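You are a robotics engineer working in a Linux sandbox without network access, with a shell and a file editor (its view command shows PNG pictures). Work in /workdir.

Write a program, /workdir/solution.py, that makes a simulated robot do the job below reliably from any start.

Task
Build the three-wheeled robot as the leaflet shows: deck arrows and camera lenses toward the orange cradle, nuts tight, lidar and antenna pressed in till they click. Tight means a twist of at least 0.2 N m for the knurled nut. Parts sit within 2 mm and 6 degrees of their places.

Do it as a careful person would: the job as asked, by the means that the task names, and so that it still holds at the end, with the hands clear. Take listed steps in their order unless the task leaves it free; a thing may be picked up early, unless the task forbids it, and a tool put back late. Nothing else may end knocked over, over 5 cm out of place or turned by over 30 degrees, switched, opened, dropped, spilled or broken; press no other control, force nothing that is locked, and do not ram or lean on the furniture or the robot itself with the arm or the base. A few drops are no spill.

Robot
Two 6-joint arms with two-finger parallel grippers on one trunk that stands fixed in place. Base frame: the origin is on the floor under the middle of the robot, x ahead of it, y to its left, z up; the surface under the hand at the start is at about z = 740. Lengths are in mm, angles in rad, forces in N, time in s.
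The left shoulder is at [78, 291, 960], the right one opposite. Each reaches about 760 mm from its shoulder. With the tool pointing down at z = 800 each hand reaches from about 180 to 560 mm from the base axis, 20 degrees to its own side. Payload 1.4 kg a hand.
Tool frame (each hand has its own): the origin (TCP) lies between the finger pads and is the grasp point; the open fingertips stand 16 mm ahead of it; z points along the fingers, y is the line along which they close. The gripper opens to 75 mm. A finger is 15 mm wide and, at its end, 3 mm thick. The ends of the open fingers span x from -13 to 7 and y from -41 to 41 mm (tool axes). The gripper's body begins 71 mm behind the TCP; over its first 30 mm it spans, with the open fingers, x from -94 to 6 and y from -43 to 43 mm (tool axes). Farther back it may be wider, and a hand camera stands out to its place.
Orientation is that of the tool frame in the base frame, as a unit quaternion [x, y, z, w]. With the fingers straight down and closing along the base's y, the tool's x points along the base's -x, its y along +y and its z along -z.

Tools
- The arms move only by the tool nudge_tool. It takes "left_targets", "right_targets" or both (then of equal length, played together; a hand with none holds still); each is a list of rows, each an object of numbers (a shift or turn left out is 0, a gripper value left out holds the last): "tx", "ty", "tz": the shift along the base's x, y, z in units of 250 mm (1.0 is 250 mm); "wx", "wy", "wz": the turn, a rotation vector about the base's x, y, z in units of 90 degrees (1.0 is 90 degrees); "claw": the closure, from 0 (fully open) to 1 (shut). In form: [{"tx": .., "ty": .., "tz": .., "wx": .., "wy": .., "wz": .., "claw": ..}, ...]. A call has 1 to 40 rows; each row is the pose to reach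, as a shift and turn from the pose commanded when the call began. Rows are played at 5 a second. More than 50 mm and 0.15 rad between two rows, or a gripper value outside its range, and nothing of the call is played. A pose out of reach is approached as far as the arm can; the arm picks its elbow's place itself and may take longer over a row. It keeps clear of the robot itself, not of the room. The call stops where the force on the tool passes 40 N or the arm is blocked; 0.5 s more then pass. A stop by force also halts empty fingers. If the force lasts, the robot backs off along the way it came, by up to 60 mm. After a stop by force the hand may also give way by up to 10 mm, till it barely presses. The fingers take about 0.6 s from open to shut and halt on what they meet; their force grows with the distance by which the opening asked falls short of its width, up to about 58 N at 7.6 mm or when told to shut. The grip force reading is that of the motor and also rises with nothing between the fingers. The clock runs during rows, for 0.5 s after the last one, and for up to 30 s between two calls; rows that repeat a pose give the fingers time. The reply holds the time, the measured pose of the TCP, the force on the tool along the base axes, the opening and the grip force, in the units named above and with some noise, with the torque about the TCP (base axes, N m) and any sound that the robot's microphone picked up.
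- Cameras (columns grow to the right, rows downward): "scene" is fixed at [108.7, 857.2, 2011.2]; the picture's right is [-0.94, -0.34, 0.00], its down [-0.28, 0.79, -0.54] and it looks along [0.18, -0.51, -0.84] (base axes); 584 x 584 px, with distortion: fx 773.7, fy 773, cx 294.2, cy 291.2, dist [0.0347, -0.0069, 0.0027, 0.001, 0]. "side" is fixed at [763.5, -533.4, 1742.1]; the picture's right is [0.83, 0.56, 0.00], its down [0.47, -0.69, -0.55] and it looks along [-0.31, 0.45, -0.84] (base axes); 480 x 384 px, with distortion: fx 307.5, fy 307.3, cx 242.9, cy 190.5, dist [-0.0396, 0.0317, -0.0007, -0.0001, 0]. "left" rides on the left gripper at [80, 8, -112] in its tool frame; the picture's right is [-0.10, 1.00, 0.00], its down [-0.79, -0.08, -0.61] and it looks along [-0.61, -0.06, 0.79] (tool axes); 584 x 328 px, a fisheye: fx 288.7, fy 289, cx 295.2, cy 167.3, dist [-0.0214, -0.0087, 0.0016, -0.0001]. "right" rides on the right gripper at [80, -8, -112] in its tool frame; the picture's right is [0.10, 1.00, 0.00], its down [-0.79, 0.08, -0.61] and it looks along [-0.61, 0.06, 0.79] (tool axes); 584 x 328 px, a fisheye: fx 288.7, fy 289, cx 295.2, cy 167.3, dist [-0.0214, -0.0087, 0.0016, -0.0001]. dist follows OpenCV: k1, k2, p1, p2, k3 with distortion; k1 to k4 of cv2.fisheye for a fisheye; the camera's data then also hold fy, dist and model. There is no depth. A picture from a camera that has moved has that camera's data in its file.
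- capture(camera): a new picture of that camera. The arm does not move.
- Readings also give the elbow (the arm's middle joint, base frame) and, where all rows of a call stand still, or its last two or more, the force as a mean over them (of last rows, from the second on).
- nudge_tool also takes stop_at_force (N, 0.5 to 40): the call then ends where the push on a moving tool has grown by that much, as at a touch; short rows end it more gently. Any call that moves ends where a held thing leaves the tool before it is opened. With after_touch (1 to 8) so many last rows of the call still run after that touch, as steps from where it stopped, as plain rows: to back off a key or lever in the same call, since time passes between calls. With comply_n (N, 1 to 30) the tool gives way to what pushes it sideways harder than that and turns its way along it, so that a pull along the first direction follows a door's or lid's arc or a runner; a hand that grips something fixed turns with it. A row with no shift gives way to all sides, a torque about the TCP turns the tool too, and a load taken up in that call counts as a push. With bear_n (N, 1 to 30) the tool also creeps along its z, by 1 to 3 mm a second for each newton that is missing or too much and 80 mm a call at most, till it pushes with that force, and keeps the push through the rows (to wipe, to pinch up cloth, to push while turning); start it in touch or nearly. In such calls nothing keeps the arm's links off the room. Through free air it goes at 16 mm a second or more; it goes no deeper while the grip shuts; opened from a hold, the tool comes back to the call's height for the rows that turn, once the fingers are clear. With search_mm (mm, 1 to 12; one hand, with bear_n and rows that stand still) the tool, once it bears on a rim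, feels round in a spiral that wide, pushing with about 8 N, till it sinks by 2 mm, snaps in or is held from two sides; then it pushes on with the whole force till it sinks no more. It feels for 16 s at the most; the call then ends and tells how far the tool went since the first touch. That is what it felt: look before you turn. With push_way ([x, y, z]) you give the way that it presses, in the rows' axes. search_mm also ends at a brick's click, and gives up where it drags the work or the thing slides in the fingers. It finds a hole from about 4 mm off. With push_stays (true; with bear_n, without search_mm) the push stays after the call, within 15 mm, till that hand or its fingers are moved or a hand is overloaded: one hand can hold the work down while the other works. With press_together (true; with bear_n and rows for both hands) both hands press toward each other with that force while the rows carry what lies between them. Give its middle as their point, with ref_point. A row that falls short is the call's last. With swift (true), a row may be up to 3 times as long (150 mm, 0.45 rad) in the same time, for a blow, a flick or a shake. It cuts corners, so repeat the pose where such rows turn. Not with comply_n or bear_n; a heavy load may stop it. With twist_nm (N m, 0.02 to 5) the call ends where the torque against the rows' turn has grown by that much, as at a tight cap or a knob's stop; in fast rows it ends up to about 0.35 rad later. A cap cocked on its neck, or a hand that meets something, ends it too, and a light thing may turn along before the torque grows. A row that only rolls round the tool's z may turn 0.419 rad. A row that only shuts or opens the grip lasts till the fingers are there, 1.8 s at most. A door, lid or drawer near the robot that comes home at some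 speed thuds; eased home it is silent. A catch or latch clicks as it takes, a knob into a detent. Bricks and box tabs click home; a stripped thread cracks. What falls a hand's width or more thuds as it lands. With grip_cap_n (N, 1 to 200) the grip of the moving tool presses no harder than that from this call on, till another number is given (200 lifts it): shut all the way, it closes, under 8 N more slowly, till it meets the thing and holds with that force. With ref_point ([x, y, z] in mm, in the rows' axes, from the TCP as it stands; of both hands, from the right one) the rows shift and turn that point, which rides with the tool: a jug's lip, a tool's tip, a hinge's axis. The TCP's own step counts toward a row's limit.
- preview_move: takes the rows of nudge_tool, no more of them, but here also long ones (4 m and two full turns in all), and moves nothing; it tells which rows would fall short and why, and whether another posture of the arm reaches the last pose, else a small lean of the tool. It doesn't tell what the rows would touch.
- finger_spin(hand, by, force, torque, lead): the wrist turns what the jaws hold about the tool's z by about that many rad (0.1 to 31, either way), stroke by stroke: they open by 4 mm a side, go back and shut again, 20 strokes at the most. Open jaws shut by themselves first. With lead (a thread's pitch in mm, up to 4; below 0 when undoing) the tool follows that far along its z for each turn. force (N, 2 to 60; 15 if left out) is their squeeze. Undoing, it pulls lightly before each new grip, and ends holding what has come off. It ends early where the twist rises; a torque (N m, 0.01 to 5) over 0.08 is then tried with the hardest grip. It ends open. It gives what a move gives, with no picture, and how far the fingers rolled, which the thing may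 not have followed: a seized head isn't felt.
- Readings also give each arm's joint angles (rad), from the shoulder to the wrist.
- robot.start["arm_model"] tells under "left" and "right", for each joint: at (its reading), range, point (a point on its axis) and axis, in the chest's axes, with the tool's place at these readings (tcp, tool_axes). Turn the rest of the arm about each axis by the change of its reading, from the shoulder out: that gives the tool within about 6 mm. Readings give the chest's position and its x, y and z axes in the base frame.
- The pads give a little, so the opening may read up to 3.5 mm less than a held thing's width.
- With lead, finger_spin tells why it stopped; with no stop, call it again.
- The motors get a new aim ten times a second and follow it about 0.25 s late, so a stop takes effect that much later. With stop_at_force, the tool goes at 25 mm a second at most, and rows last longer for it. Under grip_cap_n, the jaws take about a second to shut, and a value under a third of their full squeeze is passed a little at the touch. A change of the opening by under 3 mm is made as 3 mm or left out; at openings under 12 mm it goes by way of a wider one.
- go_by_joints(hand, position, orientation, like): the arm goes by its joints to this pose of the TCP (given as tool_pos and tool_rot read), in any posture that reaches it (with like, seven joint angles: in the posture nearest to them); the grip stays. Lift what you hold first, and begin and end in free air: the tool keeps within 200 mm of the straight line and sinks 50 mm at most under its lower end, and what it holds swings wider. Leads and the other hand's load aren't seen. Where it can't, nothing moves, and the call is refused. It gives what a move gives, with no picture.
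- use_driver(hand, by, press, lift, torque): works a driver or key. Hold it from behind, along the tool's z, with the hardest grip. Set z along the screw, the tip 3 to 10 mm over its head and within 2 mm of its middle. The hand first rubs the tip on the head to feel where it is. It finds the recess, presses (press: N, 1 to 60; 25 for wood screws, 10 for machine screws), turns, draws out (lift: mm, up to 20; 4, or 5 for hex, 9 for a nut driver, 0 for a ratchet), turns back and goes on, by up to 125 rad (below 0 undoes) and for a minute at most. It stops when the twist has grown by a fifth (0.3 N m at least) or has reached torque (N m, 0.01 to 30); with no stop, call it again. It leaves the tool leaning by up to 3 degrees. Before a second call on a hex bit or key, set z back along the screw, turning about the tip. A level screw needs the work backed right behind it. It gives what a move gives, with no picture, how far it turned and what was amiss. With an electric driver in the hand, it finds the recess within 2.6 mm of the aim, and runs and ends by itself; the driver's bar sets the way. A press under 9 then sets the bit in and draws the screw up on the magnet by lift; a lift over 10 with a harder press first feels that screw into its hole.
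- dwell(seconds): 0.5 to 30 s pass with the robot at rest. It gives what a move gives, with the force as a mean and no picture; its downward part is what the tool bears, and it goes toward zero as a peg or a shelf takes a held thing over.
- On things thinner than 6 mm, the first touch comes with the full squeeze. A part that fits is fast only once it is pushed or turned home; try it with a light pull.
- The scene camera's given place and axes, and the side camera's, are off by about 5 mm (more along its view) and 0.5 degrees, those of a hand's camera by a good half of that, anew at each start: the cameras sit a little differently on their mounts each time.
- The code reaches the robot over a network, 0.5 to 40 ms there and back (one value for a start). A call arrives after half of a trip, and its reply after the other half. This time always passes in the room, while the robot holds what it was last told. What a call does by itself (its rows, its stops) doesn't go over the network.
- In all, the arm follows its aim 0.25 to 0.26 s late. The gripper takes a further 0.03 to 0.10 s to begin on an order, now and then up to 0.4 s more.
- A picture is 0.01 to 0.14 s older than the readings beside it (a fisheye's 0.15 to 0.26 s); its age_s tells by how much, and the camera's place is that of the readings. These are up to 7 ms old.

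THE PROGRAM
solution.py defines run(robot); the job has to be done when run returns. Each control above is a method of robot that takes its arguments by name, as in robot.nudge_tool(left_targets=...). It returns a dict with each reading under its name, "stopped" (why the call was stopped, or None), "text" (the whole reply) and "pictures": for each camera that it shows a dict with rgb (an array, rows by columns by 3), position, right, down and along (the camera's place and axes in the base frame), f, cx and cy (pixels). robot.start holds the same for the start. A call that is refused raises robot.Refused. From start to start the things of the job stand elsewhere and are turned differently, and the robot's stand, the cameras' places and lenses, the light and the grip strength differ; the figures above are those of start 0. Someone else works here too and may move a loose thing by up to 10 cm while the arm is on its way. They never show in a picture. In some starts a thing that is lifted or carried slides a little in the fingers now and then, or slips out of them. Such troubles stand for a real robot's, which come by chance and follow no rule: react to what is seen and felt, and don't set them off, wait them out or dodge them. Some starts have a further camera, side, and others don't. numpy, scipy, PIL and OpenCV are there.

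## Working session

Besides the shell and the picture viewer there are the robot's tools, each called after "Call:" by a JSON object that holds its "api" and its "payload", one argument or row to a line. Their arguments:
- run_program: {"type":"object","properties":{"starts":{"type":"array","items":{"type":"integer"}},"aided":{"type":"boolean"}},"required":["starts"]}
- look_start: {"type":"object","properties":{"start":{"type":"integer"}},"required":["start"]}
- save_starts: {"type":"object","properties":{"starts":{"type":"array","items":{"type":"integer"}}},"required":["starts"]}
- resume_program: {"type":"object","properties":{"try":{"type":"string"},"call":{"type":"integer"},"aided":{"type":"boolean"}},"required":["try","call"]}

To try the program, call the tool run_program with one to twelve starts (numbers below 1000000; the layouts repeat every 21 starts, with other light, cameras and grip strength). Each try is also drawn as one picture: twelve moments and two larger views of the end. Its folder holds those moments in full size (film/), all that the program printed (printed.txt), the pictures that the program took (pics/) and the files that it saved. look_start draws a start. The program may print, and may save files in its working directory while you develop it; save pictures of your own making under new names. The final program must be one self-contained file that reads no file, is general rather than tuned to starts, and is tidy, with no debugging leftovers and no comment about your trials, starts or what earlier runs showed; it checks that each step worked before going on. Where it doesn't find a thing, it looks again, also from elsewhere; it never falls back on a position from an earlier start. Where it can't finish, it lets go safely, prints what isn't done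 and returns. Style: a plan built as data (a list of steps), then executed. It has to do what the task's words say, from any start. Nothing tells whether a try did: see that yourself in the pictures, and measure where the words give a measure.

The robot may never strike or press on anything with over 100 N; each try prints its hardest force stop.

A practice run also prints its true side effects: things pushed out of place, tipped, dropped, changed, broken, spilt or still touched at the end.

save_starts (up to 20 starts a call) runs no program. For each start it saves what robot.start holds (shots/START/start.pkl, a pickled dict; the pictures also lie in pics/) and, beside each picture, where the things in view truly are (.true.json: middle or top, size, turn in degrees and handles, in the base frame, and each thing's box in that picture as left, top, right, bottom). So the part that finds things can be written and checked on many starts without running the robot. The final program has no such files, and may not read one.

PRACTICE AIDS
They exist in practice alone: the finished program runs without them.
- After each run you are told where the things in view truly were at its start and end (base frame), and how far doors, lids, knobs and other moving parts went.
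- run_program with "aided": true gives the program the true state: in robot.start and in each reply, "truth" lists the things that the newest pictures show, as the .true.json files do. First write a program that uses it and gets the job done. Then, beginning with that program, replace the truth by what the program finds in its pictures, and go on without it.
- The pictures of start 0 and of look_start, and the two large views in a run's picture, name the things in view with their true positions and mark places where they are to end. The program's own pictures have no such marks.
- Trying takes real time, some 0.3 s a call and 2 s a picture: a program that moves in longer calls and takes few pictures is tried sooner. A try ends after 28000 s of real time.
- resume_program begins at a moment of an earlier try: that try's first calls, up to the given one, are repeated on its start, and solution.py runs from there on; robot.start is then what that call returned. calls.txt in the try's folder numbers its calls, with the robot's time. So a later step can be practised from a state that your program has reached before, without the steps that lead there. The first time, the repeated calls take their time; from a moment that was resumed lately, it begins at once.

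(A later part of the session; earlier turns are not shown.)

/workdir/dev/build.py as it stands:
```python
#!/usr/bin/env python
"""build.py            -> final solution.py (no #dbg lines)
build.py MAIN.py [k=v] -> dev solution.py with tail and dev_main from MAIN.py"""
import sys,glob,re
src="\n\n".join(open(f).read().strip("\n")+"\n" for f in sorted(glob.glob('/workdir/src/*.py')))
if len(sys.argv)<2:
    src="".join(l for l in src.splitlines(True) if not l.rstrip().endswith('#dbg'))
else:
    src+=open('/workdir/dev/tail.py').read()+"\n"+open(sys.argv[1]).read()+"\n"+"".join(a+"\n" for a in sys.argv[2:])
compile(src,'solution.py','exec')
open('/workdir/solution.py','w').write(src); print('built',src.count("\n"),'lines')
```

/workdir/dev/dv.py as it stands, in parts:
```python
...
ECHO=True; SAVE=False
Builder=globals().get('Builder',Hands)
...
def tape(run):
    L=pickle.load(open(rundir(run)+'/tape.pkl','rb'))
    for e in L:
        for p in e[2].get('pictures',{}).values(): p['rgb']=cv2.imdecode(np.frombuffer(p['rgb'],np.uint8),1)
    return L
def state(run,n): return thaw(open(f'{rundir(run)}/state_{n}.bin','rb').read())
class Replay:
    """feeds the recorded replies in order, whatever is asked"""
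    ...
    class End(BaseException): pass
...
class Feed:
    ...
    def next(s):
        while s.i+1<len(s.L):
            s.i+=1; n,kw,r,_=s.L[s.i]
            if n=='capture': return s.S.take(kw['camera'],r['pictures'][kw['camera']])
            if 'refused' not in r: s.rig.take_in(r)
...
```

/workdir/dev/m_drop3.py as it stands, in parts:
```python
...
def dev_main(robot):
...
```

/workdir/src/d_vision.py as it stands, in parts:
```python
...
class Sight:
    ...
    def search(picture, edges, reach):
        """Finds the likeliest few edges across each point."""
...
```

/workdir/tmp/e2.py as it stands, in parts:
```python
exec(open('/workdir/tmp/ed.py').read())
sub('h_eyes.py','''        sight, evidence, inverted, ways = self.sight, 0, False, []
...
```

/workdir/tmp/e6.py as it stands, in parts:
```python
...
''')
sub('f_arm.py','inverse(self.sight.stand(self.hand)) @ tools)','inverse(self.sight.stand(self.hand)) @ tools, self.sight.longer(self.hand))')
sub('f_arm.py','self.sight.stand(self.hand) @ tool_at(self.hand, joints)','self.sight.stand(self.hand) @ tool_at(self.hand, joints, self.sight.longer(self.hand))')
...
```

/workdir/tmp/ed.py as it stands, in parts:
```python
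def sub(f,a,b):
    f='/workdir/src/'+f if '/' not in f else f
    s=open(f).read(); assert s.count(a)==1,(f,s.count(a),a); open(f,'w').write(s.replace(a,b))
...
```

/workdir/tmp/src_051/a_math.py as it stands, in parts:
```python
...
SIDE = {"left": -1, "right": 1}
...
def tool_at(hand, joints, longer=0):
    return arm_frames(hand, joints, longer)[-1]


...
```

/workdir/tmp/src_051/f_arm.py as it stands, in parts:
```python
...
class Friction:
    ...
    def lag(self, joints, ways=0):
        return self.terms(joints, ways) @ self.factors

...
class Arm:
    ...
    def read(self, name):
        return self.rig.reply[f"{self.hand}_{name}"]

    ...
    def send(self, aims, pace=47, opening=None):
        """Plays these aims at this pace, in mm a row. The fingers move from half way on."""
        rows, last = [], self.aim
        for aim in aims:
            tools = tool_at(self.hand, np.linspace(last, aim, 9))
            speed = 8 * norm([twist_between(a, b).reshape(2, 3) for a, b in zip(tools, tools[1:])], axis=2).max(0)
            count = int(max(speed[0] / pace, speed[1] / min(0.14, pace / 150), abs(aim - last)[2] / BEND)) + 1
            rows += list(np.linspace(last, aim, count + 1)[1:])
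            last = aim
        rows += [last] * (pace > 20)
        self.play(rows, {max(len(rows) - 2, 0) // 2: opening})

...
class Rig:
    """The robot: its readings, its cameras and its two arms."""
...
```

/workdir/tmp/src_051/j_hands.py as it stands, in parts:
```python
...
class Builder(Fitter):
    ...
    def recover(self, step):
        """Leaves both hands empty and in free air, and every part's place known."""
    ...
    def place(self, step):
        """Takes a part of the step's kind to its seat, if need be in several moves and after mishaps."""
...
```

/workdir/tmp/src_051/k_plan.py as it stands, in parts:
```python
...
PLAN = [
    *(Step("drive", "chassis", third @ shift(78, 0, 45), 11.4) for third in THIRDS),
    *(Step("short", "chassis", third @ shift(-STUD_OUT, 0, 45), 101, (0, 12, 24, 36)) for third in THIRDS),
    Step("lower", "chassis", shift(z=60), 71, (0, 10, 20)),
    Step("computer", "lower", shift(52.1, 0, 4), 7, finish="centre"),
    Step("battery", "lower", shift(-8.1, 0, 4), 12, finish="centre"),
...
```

Call:
{"api": "run_program", "payload": {
  "starts": [0,2,3,5,6,9,11,16,18,20],
  "aided": true
}}

```text
start 0: the program ran to its end; ended at 0 s after 0 calls; force stops 0; side effects: none; picture: runs/052_start0/film.png
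truly, at the start (base frame, mm): drive unit middle [276.0, 471.0, 761.0], turned 98.0 degrees; drive unit middle [357.0, 483.0, 761.0], turned 94.0 degrees; drive unit middle [256.0, 295.0, 770.0], turned 160.0 degrees; short spacer middle [378.0, -236.0, 755.0], turned -61.0 degrees; short spacer middle [302.0, -84.0, 755.0], turned 15.0 degrees; short spacer middle [389.0, -491.0, 755.0], turned 90.0 degrees; long spacer middle [346.0, -333.0, 765.0], turned -145.0 degrees; long spacer middle [238.0, -258.0, 771.0], turned 46.0 degrees; long spacer middle [293.0, -42.0, 765.0], turned 30.0 degrees; lower deck middle [481.0, 221.0, 760.0], turned -170.0 degrees; upper deck middle [524.0, -273.0, 761.0], turned 4.0 degrees; robot battery middle [495.0, 382.0, 755.0], turned 178.0 degrees; robot computer middle [642.0, 330.0, 751.0], turned -171.0 degrees; stereo camera middle [333.0, -400.0, 754.0], turned 155.0 degrees; knurled nut middle [495.0, -504.0, 748.0], turned 130.0 degrees; knurled nut middle [331.0, -527.0, 748.0], turned -50.0 degrees
truly, at the end (base frame, mm): drive unit middle [276.0, 471.0, 761.0], turned 98.0 degrees; drive unit middle [357.0, 483.0, 761.0], turned 94.0 degrees; drive unit middle [256.0, 295.0, 770.0], turned 160.0 degrees; short spacer middle [378.0, -236.0, 755.0], turned -61.0 degrees; short spacer middle [302.0, -84.0, 755.0], turned 15.0 degrees; short spacer middle [389.0, -491.0, 755.0], turned 90.0 degrees; long spacer middle [346.0, -333.0, 765.0], turned -145.0 degrees; long spacer middle [238.0, -258.0, 771.0], turned 46.0 degrees; long spacer middle [293.0, -42.0, 765.0], turned 30.0 degrees; lower deck middle [481.0, 221.0, 760.0], turned -170.0 degrees; upper deck middle [524.0, -273.0, 761.0], turned 4.0 degrees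; robot battery middle [495.0, 382.0, 755.0], turned 178.0 degrees; robot computer middle [642.0, 330.0, 751.0], turned -171.0 degrees; stereo camera middle [333.0, -400.0, 754.0], turned 155.0 degrees; knurled nut middle [495.0, -504.0, 748.0], turned 130.0 degrees; knurled nut middle [331.0, -527.0, 748.0], turned -50.0 degrees
TypeError: can't multiply sequence by non-int of type 'numpy.bool'
calls 0 pics 0 real 2s in calls 0s

start 2: the program ran to its end; ended at 0 s after 0 calls; force stops 0; side effects: none; picture: runs/052_start2/film.png
truly, at the start (base frame, mm): drive unit middle [418.0, 382.0, 761.0], turned 97.0 degrees; drive unit middle [391.0, 255.0, 771.0], turned 180.0 degrees; drive unit middle [391.0, 170.0, 771.0], turned 180.0 degrees; short spacer middle [387.0, 83.0, 755.0], turned -48.0 degrees; short spacer middle [341.0, -39.0, 755.0], turned -141.0 degrees; short spacer middle [708.0, -329.0, 755.0], turned -174.0 degrees; long spacer middle [335.0, -496.0, 765.0], turned 86.0 degrees; long spacer middle [762.0, -375.0, 765.0], turned 68.0 degrees; long spacer middle [341.0, -166.0, 771.0], turned -147.0 degrees; lower deck middle [555.0, 227.0, 760.0], turned -9.0 degrees; upper deck middle [570.0, -255.0, 761.0], turned -90.0 degrees; robot battery middle [530.0, 408.0, 755.0], turned -180.0 degrees; robot computer middle [727.0, 384.0, 751.0], turned -175.0 degrees; stereo camera middle [428.0, -419.0, 754.0], turned 138.0 degrees; knurled nut middle [411.0, -214.0, 748.0], turned -76.0 degrees; knurled nut middle [692.0, -116.0, 748.0], turned -118.0 degrees
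truly, at the end (base frame, mm): drive unit middle [418.0, 382.0, 761.0], turned 97.0 degrees; drive unit middle [391.0, 255.0, 771.0], turned 180.0 degrees; drive unit middle [391.0, 170.0, 771.0], turned 180.0 degrees; short spacer middle [387.0, 83.0, 755.0], turned -48.0 degrees; short spacer middle [341.0, -39.0, 755.0], turned -141.0 degrees; short spacer middle [708.0, -329.0, 755.0], turned -174.0 degrees; long spacer middle [335.0, -496.0, 765.0], turned 86.0 degrees; long spacer middle [762.0, -375.0, 765.0], turned 68.0 degrees; long spacer middle [341.0, -166.0, 771.0], turned -147.0 degrees; lower deck middle [555.0, 227.0, 760.0], turned -9.0 degrees; upper deck middle [570.0, -255.0, 761.0], turned -90.0 degrees; robot battery middle [530.0, 408.0, 755.0], turned -180.0 degrees; robot computer middle [727.0, 384.0, 751.0], turned -175.0 degrees; stereo camera middle [428.0, -419.0, 754.0], turned 138.0 degrees; knurled nut middle [411.0, -214.0, 748.0], turned -76.0 degrees; knurled nut middle [692.0, -116.0, 748.0], turned -118.0 degrees
TypeError: can't multiply sequence by non-int of type 'numpy.bool'
calls 0 pics 0 real 2s in calls 0s

start 3: the program ran to its end; ended at 0 s after 0 calls; force stops 0; side effects: none; picture: runs/052_start3/film.png
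truly, at the start (base frame, mm): drive unit middle [463.0, 478.0, 761.0], turned 163.0 degrees; drive unit middle [341.0, 305.0, 771.0], turned 180.0 degrees; drive unit middle [277.0, 153.0, 761.0], turned -53.0 degrees; short spacer middle [378.0, -232.0, 755.0], turned 71.0 degrees; short spacer middle [350.0, -159.0, 755.0], turned 37.0 degrees; short spacer middle [339.0, -102.0, 755.0], turned -124.0 degrees; long spacer middle [565.0, -441.0, 765.0], turned -34.0 degrees; long spacer middle [499.0, -463.0, 765.0], turned -135.0 degrees; long spacer middle [418.0, -504.0, 765.0], turned -131.0 degrees; lower deck middle [511.0, 281.0, 760.0], turned -2.0 degrees; upper deck middle [520.0, -205.0, 761.0], turned -90.0 degrees; robot battery middle [688.0, 510.0, 755.0], turned 146.0 degrees; robot computer middle [706.0, 245.0, 751.0], turned 48.0 degrees; stereo camera middle [313.0, -468.0, 754.0], turned 141.0 degrees; knurled nut middle [400.0, -125.0, 748.0], turned -81.0 degrees; knurled nut middle [620.0, -329.0, 748.0], turned 67.0 degrees
truly, at the end (base frame, mm): drive unit middle [463.0, 478.0, 761.0], turned 163.0 degrees; drive unit middle [341.0, 305.0, 771.0], turned 180.0 degrees; drive unit middle [277.0, 153.0, 761.0], turned -53.0 degrees; short spacer middle [378.0, -232.0, 755.0], turned 71.0 degrees; short spacer middle [350.0, -159.0, 755.0], turned 37.0 degrees; short spacer middle [339.0, -102.0, 755.0], turned -124.0 degrees; long spacer middle [565.0, -441.0, 765.0], turned -34.0 degrees; long spacer middle [499.0, -463.0, 765.0], turned -135.0 degrees; long spacer middle [418.0, -504.0, 765.0], turned -131.0 degrees; lower deck middle [511.0, 281.0, 760.0], turned -2.0 degrees; upper deck middle [520.0, -205.0, 761.0], turned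 -90.0 degrees; robot battery middle [688.0, 510.0, 755.0], turned 146.0 degrees; robot computer middle [706.0, 245.0, 751.0], turned 48.0 degrees; stereo camera middle [313.0, -468.0, 754.0], turned 141.0 degrees; knurled nut middle [400.0, -125.0, 748.0], turned -81.0 degrees; knurled nut middle [620.0, -329.0, 748.0], turned 67.0 degrees
TypeError: can't multiply sequence by non-int of type 'numpy.bool'
calls 0 pics 0 real 2s in calls 0s

start 5: the program ran to its end; ended at 0 s after 0 calls; force stops 0; side effects: none; picture: runs/052_start5/film.png
truly, at the start (base frame, mm): drive unit middle [527.0, 472.0, 761.0], turned -142.0 degrees; drive unit middle [344.0, 281.0, 770.0], turned 129.0 degrees; drive unit middle [391.0, 170.0, 771.0], turned 180.0 degrees; short spacer middle [389.0, 9.0, 755.0], turned 129.0 degrees; short spacer middle [394.0, -283.0, 755.0], turned 93.0 degrees; short spacer middle [363.0, -477.0, 755.0], turned 63.0 degrees; long spacer middle [387.0, -67.0, 765.0], turned 84.0 degrees; long spacer middle [596.0, -504.0, 765.0], turned 17.0 degrees; long spacer middle [352.0, -23.0, 765.0], turned 178.0 degrees; lower deck middle [601.0, 221.0, 760.0], turned -95.0 degrees; upper deck middle [570.0, -255.0, 761.0], turned -90.0 degrees; robot battery middle [728.0, 375.0, 755.0], turned -74.0 degrees; robot computer middle [383.0, 438.0, 751.0], turned -15.0 degrees; stereo camera middle [452.0, -455.0, 754.0], turned 68.0 degrees; knurled nut middle [753.0, -381.0, 748.0], turned 69.0 degrees; knurled nut middle [419.0, -525.0, 748.0], turned 23.0 degrees
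truly, at the end (base frame, mm): drive unit middle [527.0, 472.0, 761.0], turned -142.0 degrees; drive unit middle [344.0, 281.0, 770.0], turned 129.0 degrees; drive unit middle [391.0, 170.0, 771.0], turned 180.0 degrees; short spacer middle [389.0, 9.0, 755.0], turned 129.0 degrees; short spacer middle [394.0, -283.0, 755.0], turned 93.0 degrees; short spacer middle [363.0, -477.0, 755.0], turned 63.0 degrees; long spacer middle [387.0, -67.0, 765.0], turned 84.0 degrees; long spacer middle [596.0, -504.0, 765.0], turned 17.0 degrees; long spacer middle [352.0, -23.0, 765.0], turned 178.0 degrees; lower deck middle [601.0, 221.0, 760.0], turned -95.0 degrees; upper deck middle [570.0, -255.0, 761.0], turned -90.0 degrees; robot battery middle [728.0, 375.0, 755.0], turned -74.0 degrees; robot computer middle [383.0, 438.0, 751.0], turned -15.0 degrees; stereo camera middle [452.0, -455.0, 754.0], turned 68.0 degrees; knurled nut middle [753.0, -381.0, 748.0], turned 69.0 degrees; knurled nut middle [419.0, -525.0, 748.0], turned 23.0 degrees
TypeError: can't multiply sequence by non-int of type 'numpy.bool'
calls 0 pics 0 real 3s in calls 0s

start 6: the program ran to its end; ended at 0 s after 0 calls; force stops 0; side effects: none; picture: runs/052_start6/film.png
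truly, at the start (base frame, mm): drive unit middle [426.0, 464.0, 761.0], turned 174.0 degrees; drive unit middle [341.0, 305.0, 771.0], turned 180.0 degrees; drive unit middle [341.0, 220.0, 771.0], turned 180.0 degrees; short spacer middle [310.0, 5.0, 755.0], turned 74.0 degrees; short spacer middle [313.0, 99.0, 755.0], turned 173.0 degrees; short spacer middle [305.0, -72.0, 755.0], turned -61.0 degrees; long spacer middle [517.0, -331.0, 769.0], turned 81.0 degrees; long spacer middle [381.0, -503.0, 765.0], turned -12.0 degrees; long spacer middle [259.0, -360.0, 765.0], turned 159.0 degrees; lower deck middle [560.0, 250.0, 760.0], turned -166.0 degrees; upper deck middle [553.0, -219.0, 761.0], turned 179.0 degrees; robot battery middle [656.0, 427.0, 755.0], turned -175.0 degrees; robot computer middle [607.0, 512.0, 751.0], turned 109.0 degrees; stereo camera middle [405.0, -319.0, 754.0], turned 1.0 degrees; knurled nut middle [387.0, -146.0, 748.0], turned -110.0 degrees; knurled nut middle [420.0, -265.0, 748.0], turned 159.0 degrees
truly, at the end (base frame, mm): drive unit middle [426.0, 464.0, 761.0], turned 174.0 degrees; drive unit middle [341.0, 305.0, 771.0], turned 180.0 degrees; drive unit middle [341.0, 220.0, 771.0], turned 180.0 degrees; short spacer middle [310.0, 5.0, 755.0], turned 74.0 degrees; short spacer middle [313.0, 99.0, 755.0], turned 173.0 degrees; short spacer middle [305.0, -72.0, 755.0], turned -61.0 degrees; long spacer middle [517.0, -331.0, 769.0], turned 81.0 degrees; long spacer middle [381.0, -503.0, 765.0], turned -12.0 degrees; long spacer middle [259.0, -360.0, 765.0], turned 159.0 degrees; lower deck middle [560.0, 250.0, 760.0], turned -166.0 degrees; upper deck middle [553.0, -219.0, 761.0], turned 179.0 degrees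; robot battery middle [656.0, 427.0, 755.0], turned -175.0 degrees; robot computer middle [607.0, 512.0, 751.0], turned 109.0 degrees; stereo camera middle [405.0, -319.0, 754.0], turned 1.0 degrees; knurled nut middle [387.0, -146.0, 748.0], turned -110.0 degrees; knurled nut middle [420.0, -265.0, 748.0], turned 159.0 degrees
TypeError: can't multiply sequence by non-int of type 'numpy.bool'
calls 0 pics 0 real 2s in calls 0s

start 9: the program ran to its end; ended at 0 s after 0 calls; force stops 0; side effects: none; picture: runs/052_start9/film.png
truly, at the start (base frame, mm): drive unit middle [376.0, 290.0, 761.0], turned 81.0 degrees; drive unit middle [423.0, 463.0, 761.0], turned -3.0 degrees; drive unit middle [400.0, 82.0, 761.0], turned 175.0 degrees; short spacer middle [420.0, -66.0, 755.0], turned 163.0 degrees; short spacer middle [438.0, -337.0, 755.0], turned 173.0 degrees; short spacer middle [523.0, -336.0, 755.0], turned -42.0 degrees; long spacer middle [420.0, 16.0, 765.0], turned -125.0 degrees; long spacer middle [363.0, -14.0, 765.0], turned 17.0 degrees; long spacer middle [482.0, -362.0, 765.0], turned 52.0 degrees; lower deck middle [586.0, 269.0, 760.0], turned -163.0 degrees; upper deck middle [620.0, -205.0, 761.0], turned -90.0 degrees; robot battery middle [564.0, 457.0, 755.0], turned 82.0 degrees; robot computer middle [757.0, 462.0, 751.0], turned -168.0 degrees; stereo camera middle [478.0, -259.0, 754.0], turned -87.0 degrees; knurled nut middle [736.0, 122.0, 748.0], turned 138.0 degrees; knurled nut middle [496.0, -126.0, 748.0], turned 166.0 degrees
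truly, at the end (base frame, mm): drive unit middle [376.0, 290.0, 761.0], turned 81.0 degrees; drive unit middle [423.0, 463.0, 761.0], turned -3.0 degrees; drive unit middle [400.0, 82.0, 761.0], turned 175.0 degrees; short spacer middle [420.0, -66.0, 755.0], turned 163.0 degrees; short spacer middle [438.0, -337.0, 755.0], turned 173.0 degrees; short spacer middle [523.0, -336.0, 755.0], turned -42.0 degrees; long spacer middle [420.0, 16.0, 765.0], turned -125.0 degrees; long spacer middle [363.0, -14.0, 765.0], turned 17.0 degrees; long spacer middle [482.0, -362.0, 765.0], turned 52.0 degrees; lower deck middle [586.0, 269.0, 760.0], turned -163.0 degrees; upper deck middle [620.0, -205.0, 761.0], turned -90.0 degrees; robot battery middle [564.0, 457.0, 755.0], turned 82.0 degrees; robot computer middle [757.0, 462.0, 751.0], turned -168.0 degrees; stereo camera middle [478.0, -259.0, 754.0], turned -87.0 degrees; knurled nut middle [736.0, 122.0, 748.0], turned 138.0 degrees; knurled nut middle [496.0, -126.0, 748.0], turned 166.0 degrees
TypeError: can't multiply sequence by non-int of type 'numpy.bool'
calls 0 pics 0 real 3s in calls 0s

start 11: the program ran to its end; ended at 0 s after 0 calls; force stops 0; side effects: none; picture: runs/052_start11/film.png
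truly, at the start (base frame, mm): drive unit middle [291.0, 340.0, 771.0], turned 180.0 degrees; drive unit middle [266.0, 450.0, 761.0], turned -122.0 degrees; drive unit middle [238.0, -81.0, 761.0], turned 91.0 degrees; short spacer middle [276.0, -499.0, 755.0], turned -147.0 degrees; short spacer middle [219.0, 136.0, 755.0], turned -60.0 degrees; short spacer middle [272.0, -258.0, 755.0], turned 172.0 degrees; long spacer middle [349.0, -390.0, 765.0], turned -138.0 degrees; long spacer middle [238.0, -505.0, 765.0], turned 133.0 degrees; long spacer middle [314.0, -393.0, 765.0], turned -81.0 degrees; lower deck middle [470.0, 215.0, 760.0], turned -90.0 degrees; upper deck middle [470.0, -255.0, 761.0], turned -90.0 degrees; robot battery middle [430.0, 417.0, 755.0], turned -75.0 degrees; robot computer middle [611.0, 296.0, 751.0], turned 11.0 degrees; stereo camera middle [313.0, -193.0, 754.0], turned -166.0 degrees; knurled nut middle [336.0, -263.0, 748.0], turned 121.0 degrees; knurled nut middle [319.0, -344.0, 748.0], turned 90.0 degrees
truly, at the end (base frame, mm): drive unit middle [291.0, 340.0, 771.0], turned 180.0 degrees; drive unit middle [266.0, 450.0, 761.0], turned -122.0 degrees; drive unit middle [238.0, -81.0, 761.0], turned 91.0 degrees; short spacer middle [276.0, -499.0, 755.0], turned -147.0 degrees; short spacer middle [219.0, 136.0, 755.0], turned -60.0 degrees; short spacer middle [272.0, -258.0, 755.0], turned 172.0 degrees; long spacer middle [349.0, -390.0, 765.0], turned -138.0 degrees; long spacer middle [238.0, -505.0, 765.0], turned 133.0 degrees; long spacer middle [314.0, -393.0, 765.0], turned -81.0 degrees; lower deck middle [470.0, 215.0, 760.0], turned -90.0 degrees; upper deck middle [470.0, -255.0, 761.0], turned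 -90.0 degrees; robot battery middle [430.0, 417.0, 755.0], turned -75.0 degrees; robot computer middle [611.0, 296.0, 751.0], turned 11.0 degrees; stereo camera middle [313.0, -193.0, 754.0], turned -166.0 degrees; knurled nut middle [336.0, -263.0, 748.0], turned 121.0 degrees; knurled nut middle [319.0, -344.0, 748.0], turned 90.0 degrees
TypeError: can't multiply sequence by non-int of type 'numpy.bool'
calls 0 pics 0 real 2s in calls 0s

start 16: the program ran to its end; ended at 0 s after 0 calls; force stops 0; side effects: none; picture: runs/052_start16/film.png
truly, at the start (base frame, mm): drive unit middle [510.0, 486.0, 761.0], turned 10.0 degrees; drive unit middle [241.0, 285.0, 761.0], turned -106.0 degrees; drive unit middle [317.0, 480.0, 761.0], turned 38.0 degrees; short spacer middle [233.0, 98.0, 755.0], turned 124.0 degrees; short spacer middle [547.0, -105.0, 755.0], turned 46.0 degrees; short spacer middle [613.0, -149.0, 755.0], turned 171.0 degrees; long spacer middle [249.0, -36.0, 765.0], turned 161.0 degrees; long spacer middle [593.0, -352.0, 765.0], turned -41.0 degrees; long spacer middle [383.0, -482.0, 765.0], turned 106.0 degrees; lower deck middle [470.0, 215.0, 760.0], turned -90.0 degrees; upper deck middle [470.0, -255.0, 761.0], turned -90.0 degrees; robot battery middle [468.0, 404.0, 755.0], turned 163.0 degrees; robot computer middle [645.0, 280.0, 751.0], turned -142.0 degrees; stereo camera middle [318.0, -355.0, 754.0], turned 26.0 degrees; knurled nut middle [348.0, -424.0, 748.0], turned 157.0 degrees; knurled nut middle [257.0, -498.0, 748.0], turned -169.0 degrees
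truly, at the end (base frame, mm): drive unit middle [510.0, 486.0, 761.0], turned 10.0 degrees; drive unit middle [241.0, 285.0, 761.0], turned -106.0 degrees; drive unit middle [317.0, 480.0, 761.0], turned 38.0 degrees; short spacer middle [233.0, 98.0, 755.0], turned 124.0 degrees; short spacer middle [547.0, -105.0, 755.0], turned 46.0 degrees; short spacer middle [613.0, -149.0, 755.0], turned 171.0 degrees; long spacer middle [249.0, -36.0, 765.0], turned 161.0 degrees; long spacer middle [593.0, -352.0, 765.0], turned -41.0 degrees; long spacer middle [383.0, -482.0, 765.0], turned 106.0 degrees; lower deck middle [470.0, 215.0, 760.0], turned -90.0 degrees; upper deck middle [470.0, -255.0, 761.0], turned -90.0 degrees; robot battery middle [468.0, 404.0, 755.0], turned 163.0 degrees; robot computer middle [645.0, 280.0, 751.0], turned -142.0 degrees; stereo camera middle [318.0, -355.0, 754.0], turned 26.0 degrees; knurled nut middle [348.0, -424.0, 748.0], turned 157.0 degrees; knurled nut middle [257.0, -498.0, 748.0], turned -169.0 degrees
TypeError: can't multiply sequence by non-int of type 'numpy.bool'
calls 0 pics 0 real 3s in calls 0s

start 18: the program ran to its end; ended at 0 s after 0 calls; force stops 0; side effects: none; picture: runs/052_start18/film.png
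truly, at the start (base frame, mm): drive unit middle [322.0, 367.0, 761.0], turned -174.0 degrees; drive unit middle [341.0, 205.0, 771.0], turned 180.0 degrees; drive unit middle [341.0, 120.0, 771.0], turned 180.0 degrees; short spacer middle [349.0, -386.0, 755.0], turned -167.0 degrees; short spacer middle [294.0, -372.0, 761.0], turned 171.0 degrees; short spacer middle [667.0, -293.0, 755.0], turned -10.0 degrees; long spacer middle [626.0, -445.0, 765.0], turned 91.0 degrees; long spacer middle [392.0, -430.0, 765.0], turned -174.0 degrees; long spacer middle [275.0, -281.0, 765.0], turned -59.0 degrees; lower deck middle [512.0, 232.0, 759.0], turned 169.0 degrees; upper deck middle [520.0, -305.0, 761.0], turned -90.0 degrees; robot battery middle [670.0, 218.0, 755.0], turned 1.0 degrees; robot computer middle [786.0, 257.0, 751.0], turned 149.0 degrees; stereo camera middle [385.0, -285.0, 754.0], turned 110.0 degrees; knurled nut middle [353.0, -523.0, 748.0], turned -143.0 degrees; knurled nut middle [695.0, -334.0, 748.0], turned 7.0 degrees
truly, at the end (base frame, mm): drive unit middle [322.0, 367.0, 761.0], turned -174.0 degrees; drive unit middle [341.0, 205.0, 771.0], turned 180.0 degrees; drive unit middle [341.0, 120.0, 771.0], turned 180.0 degrees; short spacer middle [349.0, -386.0, 755.0], turned -167.0 degrees; short spacer middle [294.0, -372.0, 761.0], turned 171.0 degrees; short spacer middle [667.0, -293.0, 755.0], turned -10.0 degrees; long spacer middle [626.0, -445.0, 765.0], turned 91.0 degrees; long spacer middle [392.0, -430.0, 765.0], turned -174.0 degrees; long spacer middle [275.0, -281.0, 765.0], turned -59.0 degrees; lower deck middle [512.0, 232.0, 759.0], turned 169.0 degrees; upper deck middle [520.0, -305.0, 761.0], turned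 -90.0 degrees; robot battery middle [670.0, 218.0, 755.0], turned 1.0 degrees; robot computer middle [786.0, 257.0, 751.0], turned 149.0 degrees; stereo camera middle [385.0, -285.0, 754.0], turned 110.0 degrees; knurled nut middle [353.0, -523.0, 748.0], turned -143.0 degrees; knurled nut middle [695.0, -334.0, 748.0], turned 7.0 degrees
TypeError: can't multiply sequence by non-int of type 'numpy.bool'
calls 0 pics 0 real 3s in calls 0s

start 20: the program ran to its end; ended at 0 s after 0 calls; force stops 0; side effects: none; picture: runs/052_start20/film.png
truly, at the start (base frame, mm): drive unit middle [368.0, 406.0, 761.0], turned -82.0 degrees; drive unit middle [441.0, 305.0, 771.0], turned 180.0 degrees; drive unit middle [377.0, 113.0, 761.0], turned -85.0 degrees; short spacer middle [483.0, -130.0, 755.0], turned -64.0 degrees; short spacer middle [445.0, -276.0, 755.0], turned 89.0 degrees; short spacer middle [463.0, -228.0, 755.0], turned 159.0 degrees; long spacer middle [372.0, -197.0, 765.0], turned -166.0 degrees; long spacer middle [405.0, -65.0, 765.0], turned 40.0 degrees; long spacer middle [493.0, -358.0, 765.0], turned -117.0 degrees; lower deck middle [620.0, 265.0, 760.0], turned -90.0 degrees; upper deck middle [620.0, -205.0, 761.0], turned -90.0 degrees; robot battery middle [720.0, 412.0, 755.0], turned 167.0 degrees; robot computer middle [755.0, 312.0, 751.0], turned 152.0 degrees; stereo camera middle [477.0, -464.0, 754.0], turned 104.0 degrees; knurled nut middle [451.0, -370.0, 748.0], turned -74.0 degrees; knurled nut middle [678.0, -440.0, 748.0], turned -79.0 degrees
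truly, at the end (base frame, mm): drive unit middle [368.0, 406.0, 761.0], turned -82.0 degrees; drive unit middle [441.0, 305.0, 771.0], turned 180.0 degrees; drive unit middle [377.0, 113.0, 761.0], turned -85.0 degrees; short spacer middle [483.0, -130.0, 755.0], turned -64.0 degrees; short spacer middle [445.0, -276.0, 755.0], turned 89.0 degrees; short spacer middle [463.0, -228.0, 755.0], turned 159.0 degrees; long spacer middle [372.0, -197.0, 765.0], turned -166.0 degrees; long spacer middle [405.0, -65.0, 765.0], turned 40.0 degrees; long spacer middle [493.0, -358.0, 765.0], turned -117.0 degrees; lower deck middle [620.0, 265.0, 760.0], turned -90.0 degrees; upper deck middle [620.0, -205.0, 761.0], turned -90.0 degrees; robot battery middle [720.0, 412.0, 755.0], turned 167.0 degrees; robot computer middle [755.0, 312.0, 751.0], turned 152.0 degrees; stereo camera middle [477.0, -464.0, 754.0], turned 104.0 degrees; knurled nut middle [451.0, -370.0, 748.0], turned -74.0 degrees; knurled nut middle [678.0, -440.0, 748.0], turned -79.0 degrees
TypeError: can't multiply sequence by non-int of type 'numpy.bool'
calls 0 pics 0 real 3s in calls 0s
```

```bash
cd /workdir && python - <<'EOF'
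exec(open('/workdir/tmp/ed.py').read())
sub('f_arm.py','rows += [last] * (pace > 20)','rows += [last] * int(pace > 20)')
EOF
cat > tmp/smoke.py <<'EOF'
exec(open('/workdir/dev/dv.py').read()); ECHO=False
import re
class Loose(Replay):
    """skips ahead to the next recorded call of the asked name"""
    def __getattr__(s,name):
        def call(**kw):
            json.dumps(kw)
            while True:
                if s.i>=s.stop: raise Replay.End()
                s.i+=1; e=s.L[s.i]
                if e[0]==name and e[1].get('camera')==kw.get('camera'): return e[2]
        return call
B=None
for run,n,k,span in [('051_19',90,18,130),('051_7',629,18,30),('051_8',1030,14,40),('051_7',1096,17,40),('051_6',884,7,40),('051_6',94,0,40)][int(sys.argv[1])::2]:
    L=tape(run); E=state(run,n); E.rig.robot=Loose(L,n,n+span); E.rig.troubles=(Trouble,)
    if B is None: B=Builder(E)
    B.eyes,B.rig,B.sight,B.planner.rig,B.planner.sight=E,E.rig,E.sight,E.rig,E.sight
    _NOTES.clear()
    try:
        if n==629: B.recover(PLAN[k])
        B.place(PLAN[k])
    except Replay.End: pass
    except Trouble as t: print('trouble',t)
    print(run,n,[l[:90] for l in _NOTES if re.search('face|inspected|TROUBLE|set down',l)][:8],flush=True)
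EOF
(timeout 400 python tmp/smoke.py 0 > tmp/o0.txt 2>&1 &); timeout 400 python tmp/smoke.py 1; sleep 20; cat tmp/o0.txt
```

```text
051_7 629 []
051_7 1096 []
051_6 94 []
Trying again: the right arm was stopped: stopped in row 6 (right hand): the held thing left the tool; the commanded pose is now the measured one.
Trying again: the fingers do not get down beside the stereo camera.
051_19 90 ['[0 4s] face -1.00 -0.94 0.74 [-157.49   12.97  144.41]', '[0 4s] TROUBLE the right arm was stopped: stopped in row 6 (right hand): the held thing le', '[0 5s] inspected stereo [-0.01 -0.    1.  ] [ 0.01 -0.01  1.  ]', '[0 5s] face -1.00 -0.07 0.35 [-62.31 -82.26 142.33]', '[0 5s] face 1.00 -1.11 0.99 [112.87 -49.25 128.94]', '[0 7s] TROUBLE the fingers do not get down beside the stereo camera ', '[0 8s] inspected stereo [ 0.01  0.   -1.  ] [ 0.01  0.   -1.  ]', '[0 14s] inspected stereo [1.   0.01 0.  ] [ 1.    0.01 -0.01]']
051_8 1030 []
```

```bash
cd /workdir && cat > tmp/smoke.py <<'EOF'
exec(open('/workdir/dev/dv.py').read()); ECHO=False
import re
class Mock(Replay):
    """the tape as long as it fits, then an arm that follows its aims"""
    rig=None; off=0
    def __getattr__(s,name):
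        def call(**kw):
            json.dumps(kw)
            if s.i+s.off>=s.stop: raise Replay.End()
            e=s.L[s.i+1]
            if not s.off and e[0]==name and e[1].get('camera')==kw.get('camera') and set(e[1])>={k for k in kw if 'targets' in k}:
                s.i+=1; return e[2]
            s.off+=1
            if name=='capture': return next(e[2] for e in s.L[s.i::-1] if e[1].get('camera')==kw['camera'])
            r=dict(s.rig.reply,stopped=None,text='')
            for h,arm in s.rig.arms.items():
                rows=kw.get(h+'_targets')
                if not rows: continue
                q=arm.aim-arm.friction.lag(arm.joints,np.sign(arm.aim-arm.reading)*(abs(arm.aim-arm.reading)>.02)); d=SIDE[h]; T=tool_at(h,q)
                r[h+'_joint angles']=[d*q[0],q[1],0,q[2],q[3],d*q[4]+np.pi/2,d*q[5]]; r[h+'_tool_pos']=list(T[:3,3]); r[h+'_tool_rot']=list(Rotation.from_matrix(T[:3,:3]).as_quat())
                for row in rows:
                    if 'claw' in row: r[h+'_gripper_width']=max(75*(1-row['claw']),arm.opening if arm.load else 0)
            return r
        return call
if __name__=='__main__':
  B=None
  for run,n,k,span in [('051_19',90,18,130),('051_7',629,18,14),('051_8',1030,14,30),('051_7',1096,17,30),('051_6',884,7,40),('051_6',94,0,40)][int(sys.argv[1])::2]:
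    L=tape(run); E=state(run,n); R=E.rig.robot=Mock(L,n,n+span); R.rig=E.rig; E.rig.troubles=(Trouble,)
    if B is None: B=Builder(E)
    B.eyes,B.rig,B.sight,B.planner.rig,B.planner.sight=E,E.rig,E.sight,E.rig,E.sight
    _NOTES.clear()
    try:
        if n==629: B.recover(PLAN[k])
        B.place(PLAN[k])
    except Replay.End: pass
    except Trouble as t: print('trouble',t)
    print(run,n,R.i,R.off,[l[6:70] for l in _NOTES if re.search('face|inspected|TROUBLE|set down|gripped|verify',l)][:8],flush=True)
EOF
(timeout 400 python tmp/smoke.py 0 > tmp/o0.txt 2>&1 &); timeout 400 python tmp/smoke.py 1; sleep 30; cat tmp/o0.txt
```

```text
051_7 629 629 14 [' set down [ 3.72  4.63  9.55  0.17 -1.13 -0.08]']
051_7 1096 1114 12 [' gripped 47.30 46.20 51.20']
051_6 94 130 0 ['] gripped 35.50 35.10 59.10', '] verify 0.72 [-0.3  -0.11  0.5   0.04  0.11 -0.16] 0.72 [-0.33 ']
Trying again: the right arm was stopped: stopped in row 6 (right hand): the held thing left the tool; the commanded pose is now the measured one.
051_19 90 108 112 [' face -1.00 -0.94 0.74 [-157.49   12.97  144.41]', ' TROUBLE the right arm was stopped: stopped in row 6 (right hand', ' inspected stereo [-0.01 -0.    1.  ] [ 0.02 -0.01  1.  ]']
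Trying again: the fingers do not hold the nut as meant.
Trying again: the fingers do not hold the nut as meant.
051_8 1030 1034 26 ['] gripped 0.00 26.20 0.00', '] TROUBLE the fingers do not hold the nut as meant ', '] inspected nut [0.19 0.37 0.91] [-0.61 -0.    0.8 ]', '] gripped 0.00 26.20 0.00', '] TROUBLE the fingers do not hold the nut as meant ']
```

```bash
cd /workdir && python dev/build.py dev/m_drop3.py TIME_CAP=2100 MAX_MISHAPS=5 && cat > tmp/smoke2.py <<'EOF'
__name__='x'; exec(open('/workdir/tmp/smoke.py').read()); exec(open('/workdir/dev/m_drop3.py').read())
L=tape('051_19'); R=Mock(L,0,100); init=Rig.__init__
def f(s,robot): R.rig=s; init(s,robot); s.troubles=(Trouble,)
Rig.__init__=f; checkpoint=lambda *a:None
try: dev_main(R)
except Replay.End: print('end',R.i,R.off,_NOTES[-1][:100])
EOF
timeout 500 python tmp/smoke2.py
```

```text
built 3034 lines
Trying again: the fingers do not get down beside the stereo camera.
end 79 21 [0 42s] TEXT ()
```

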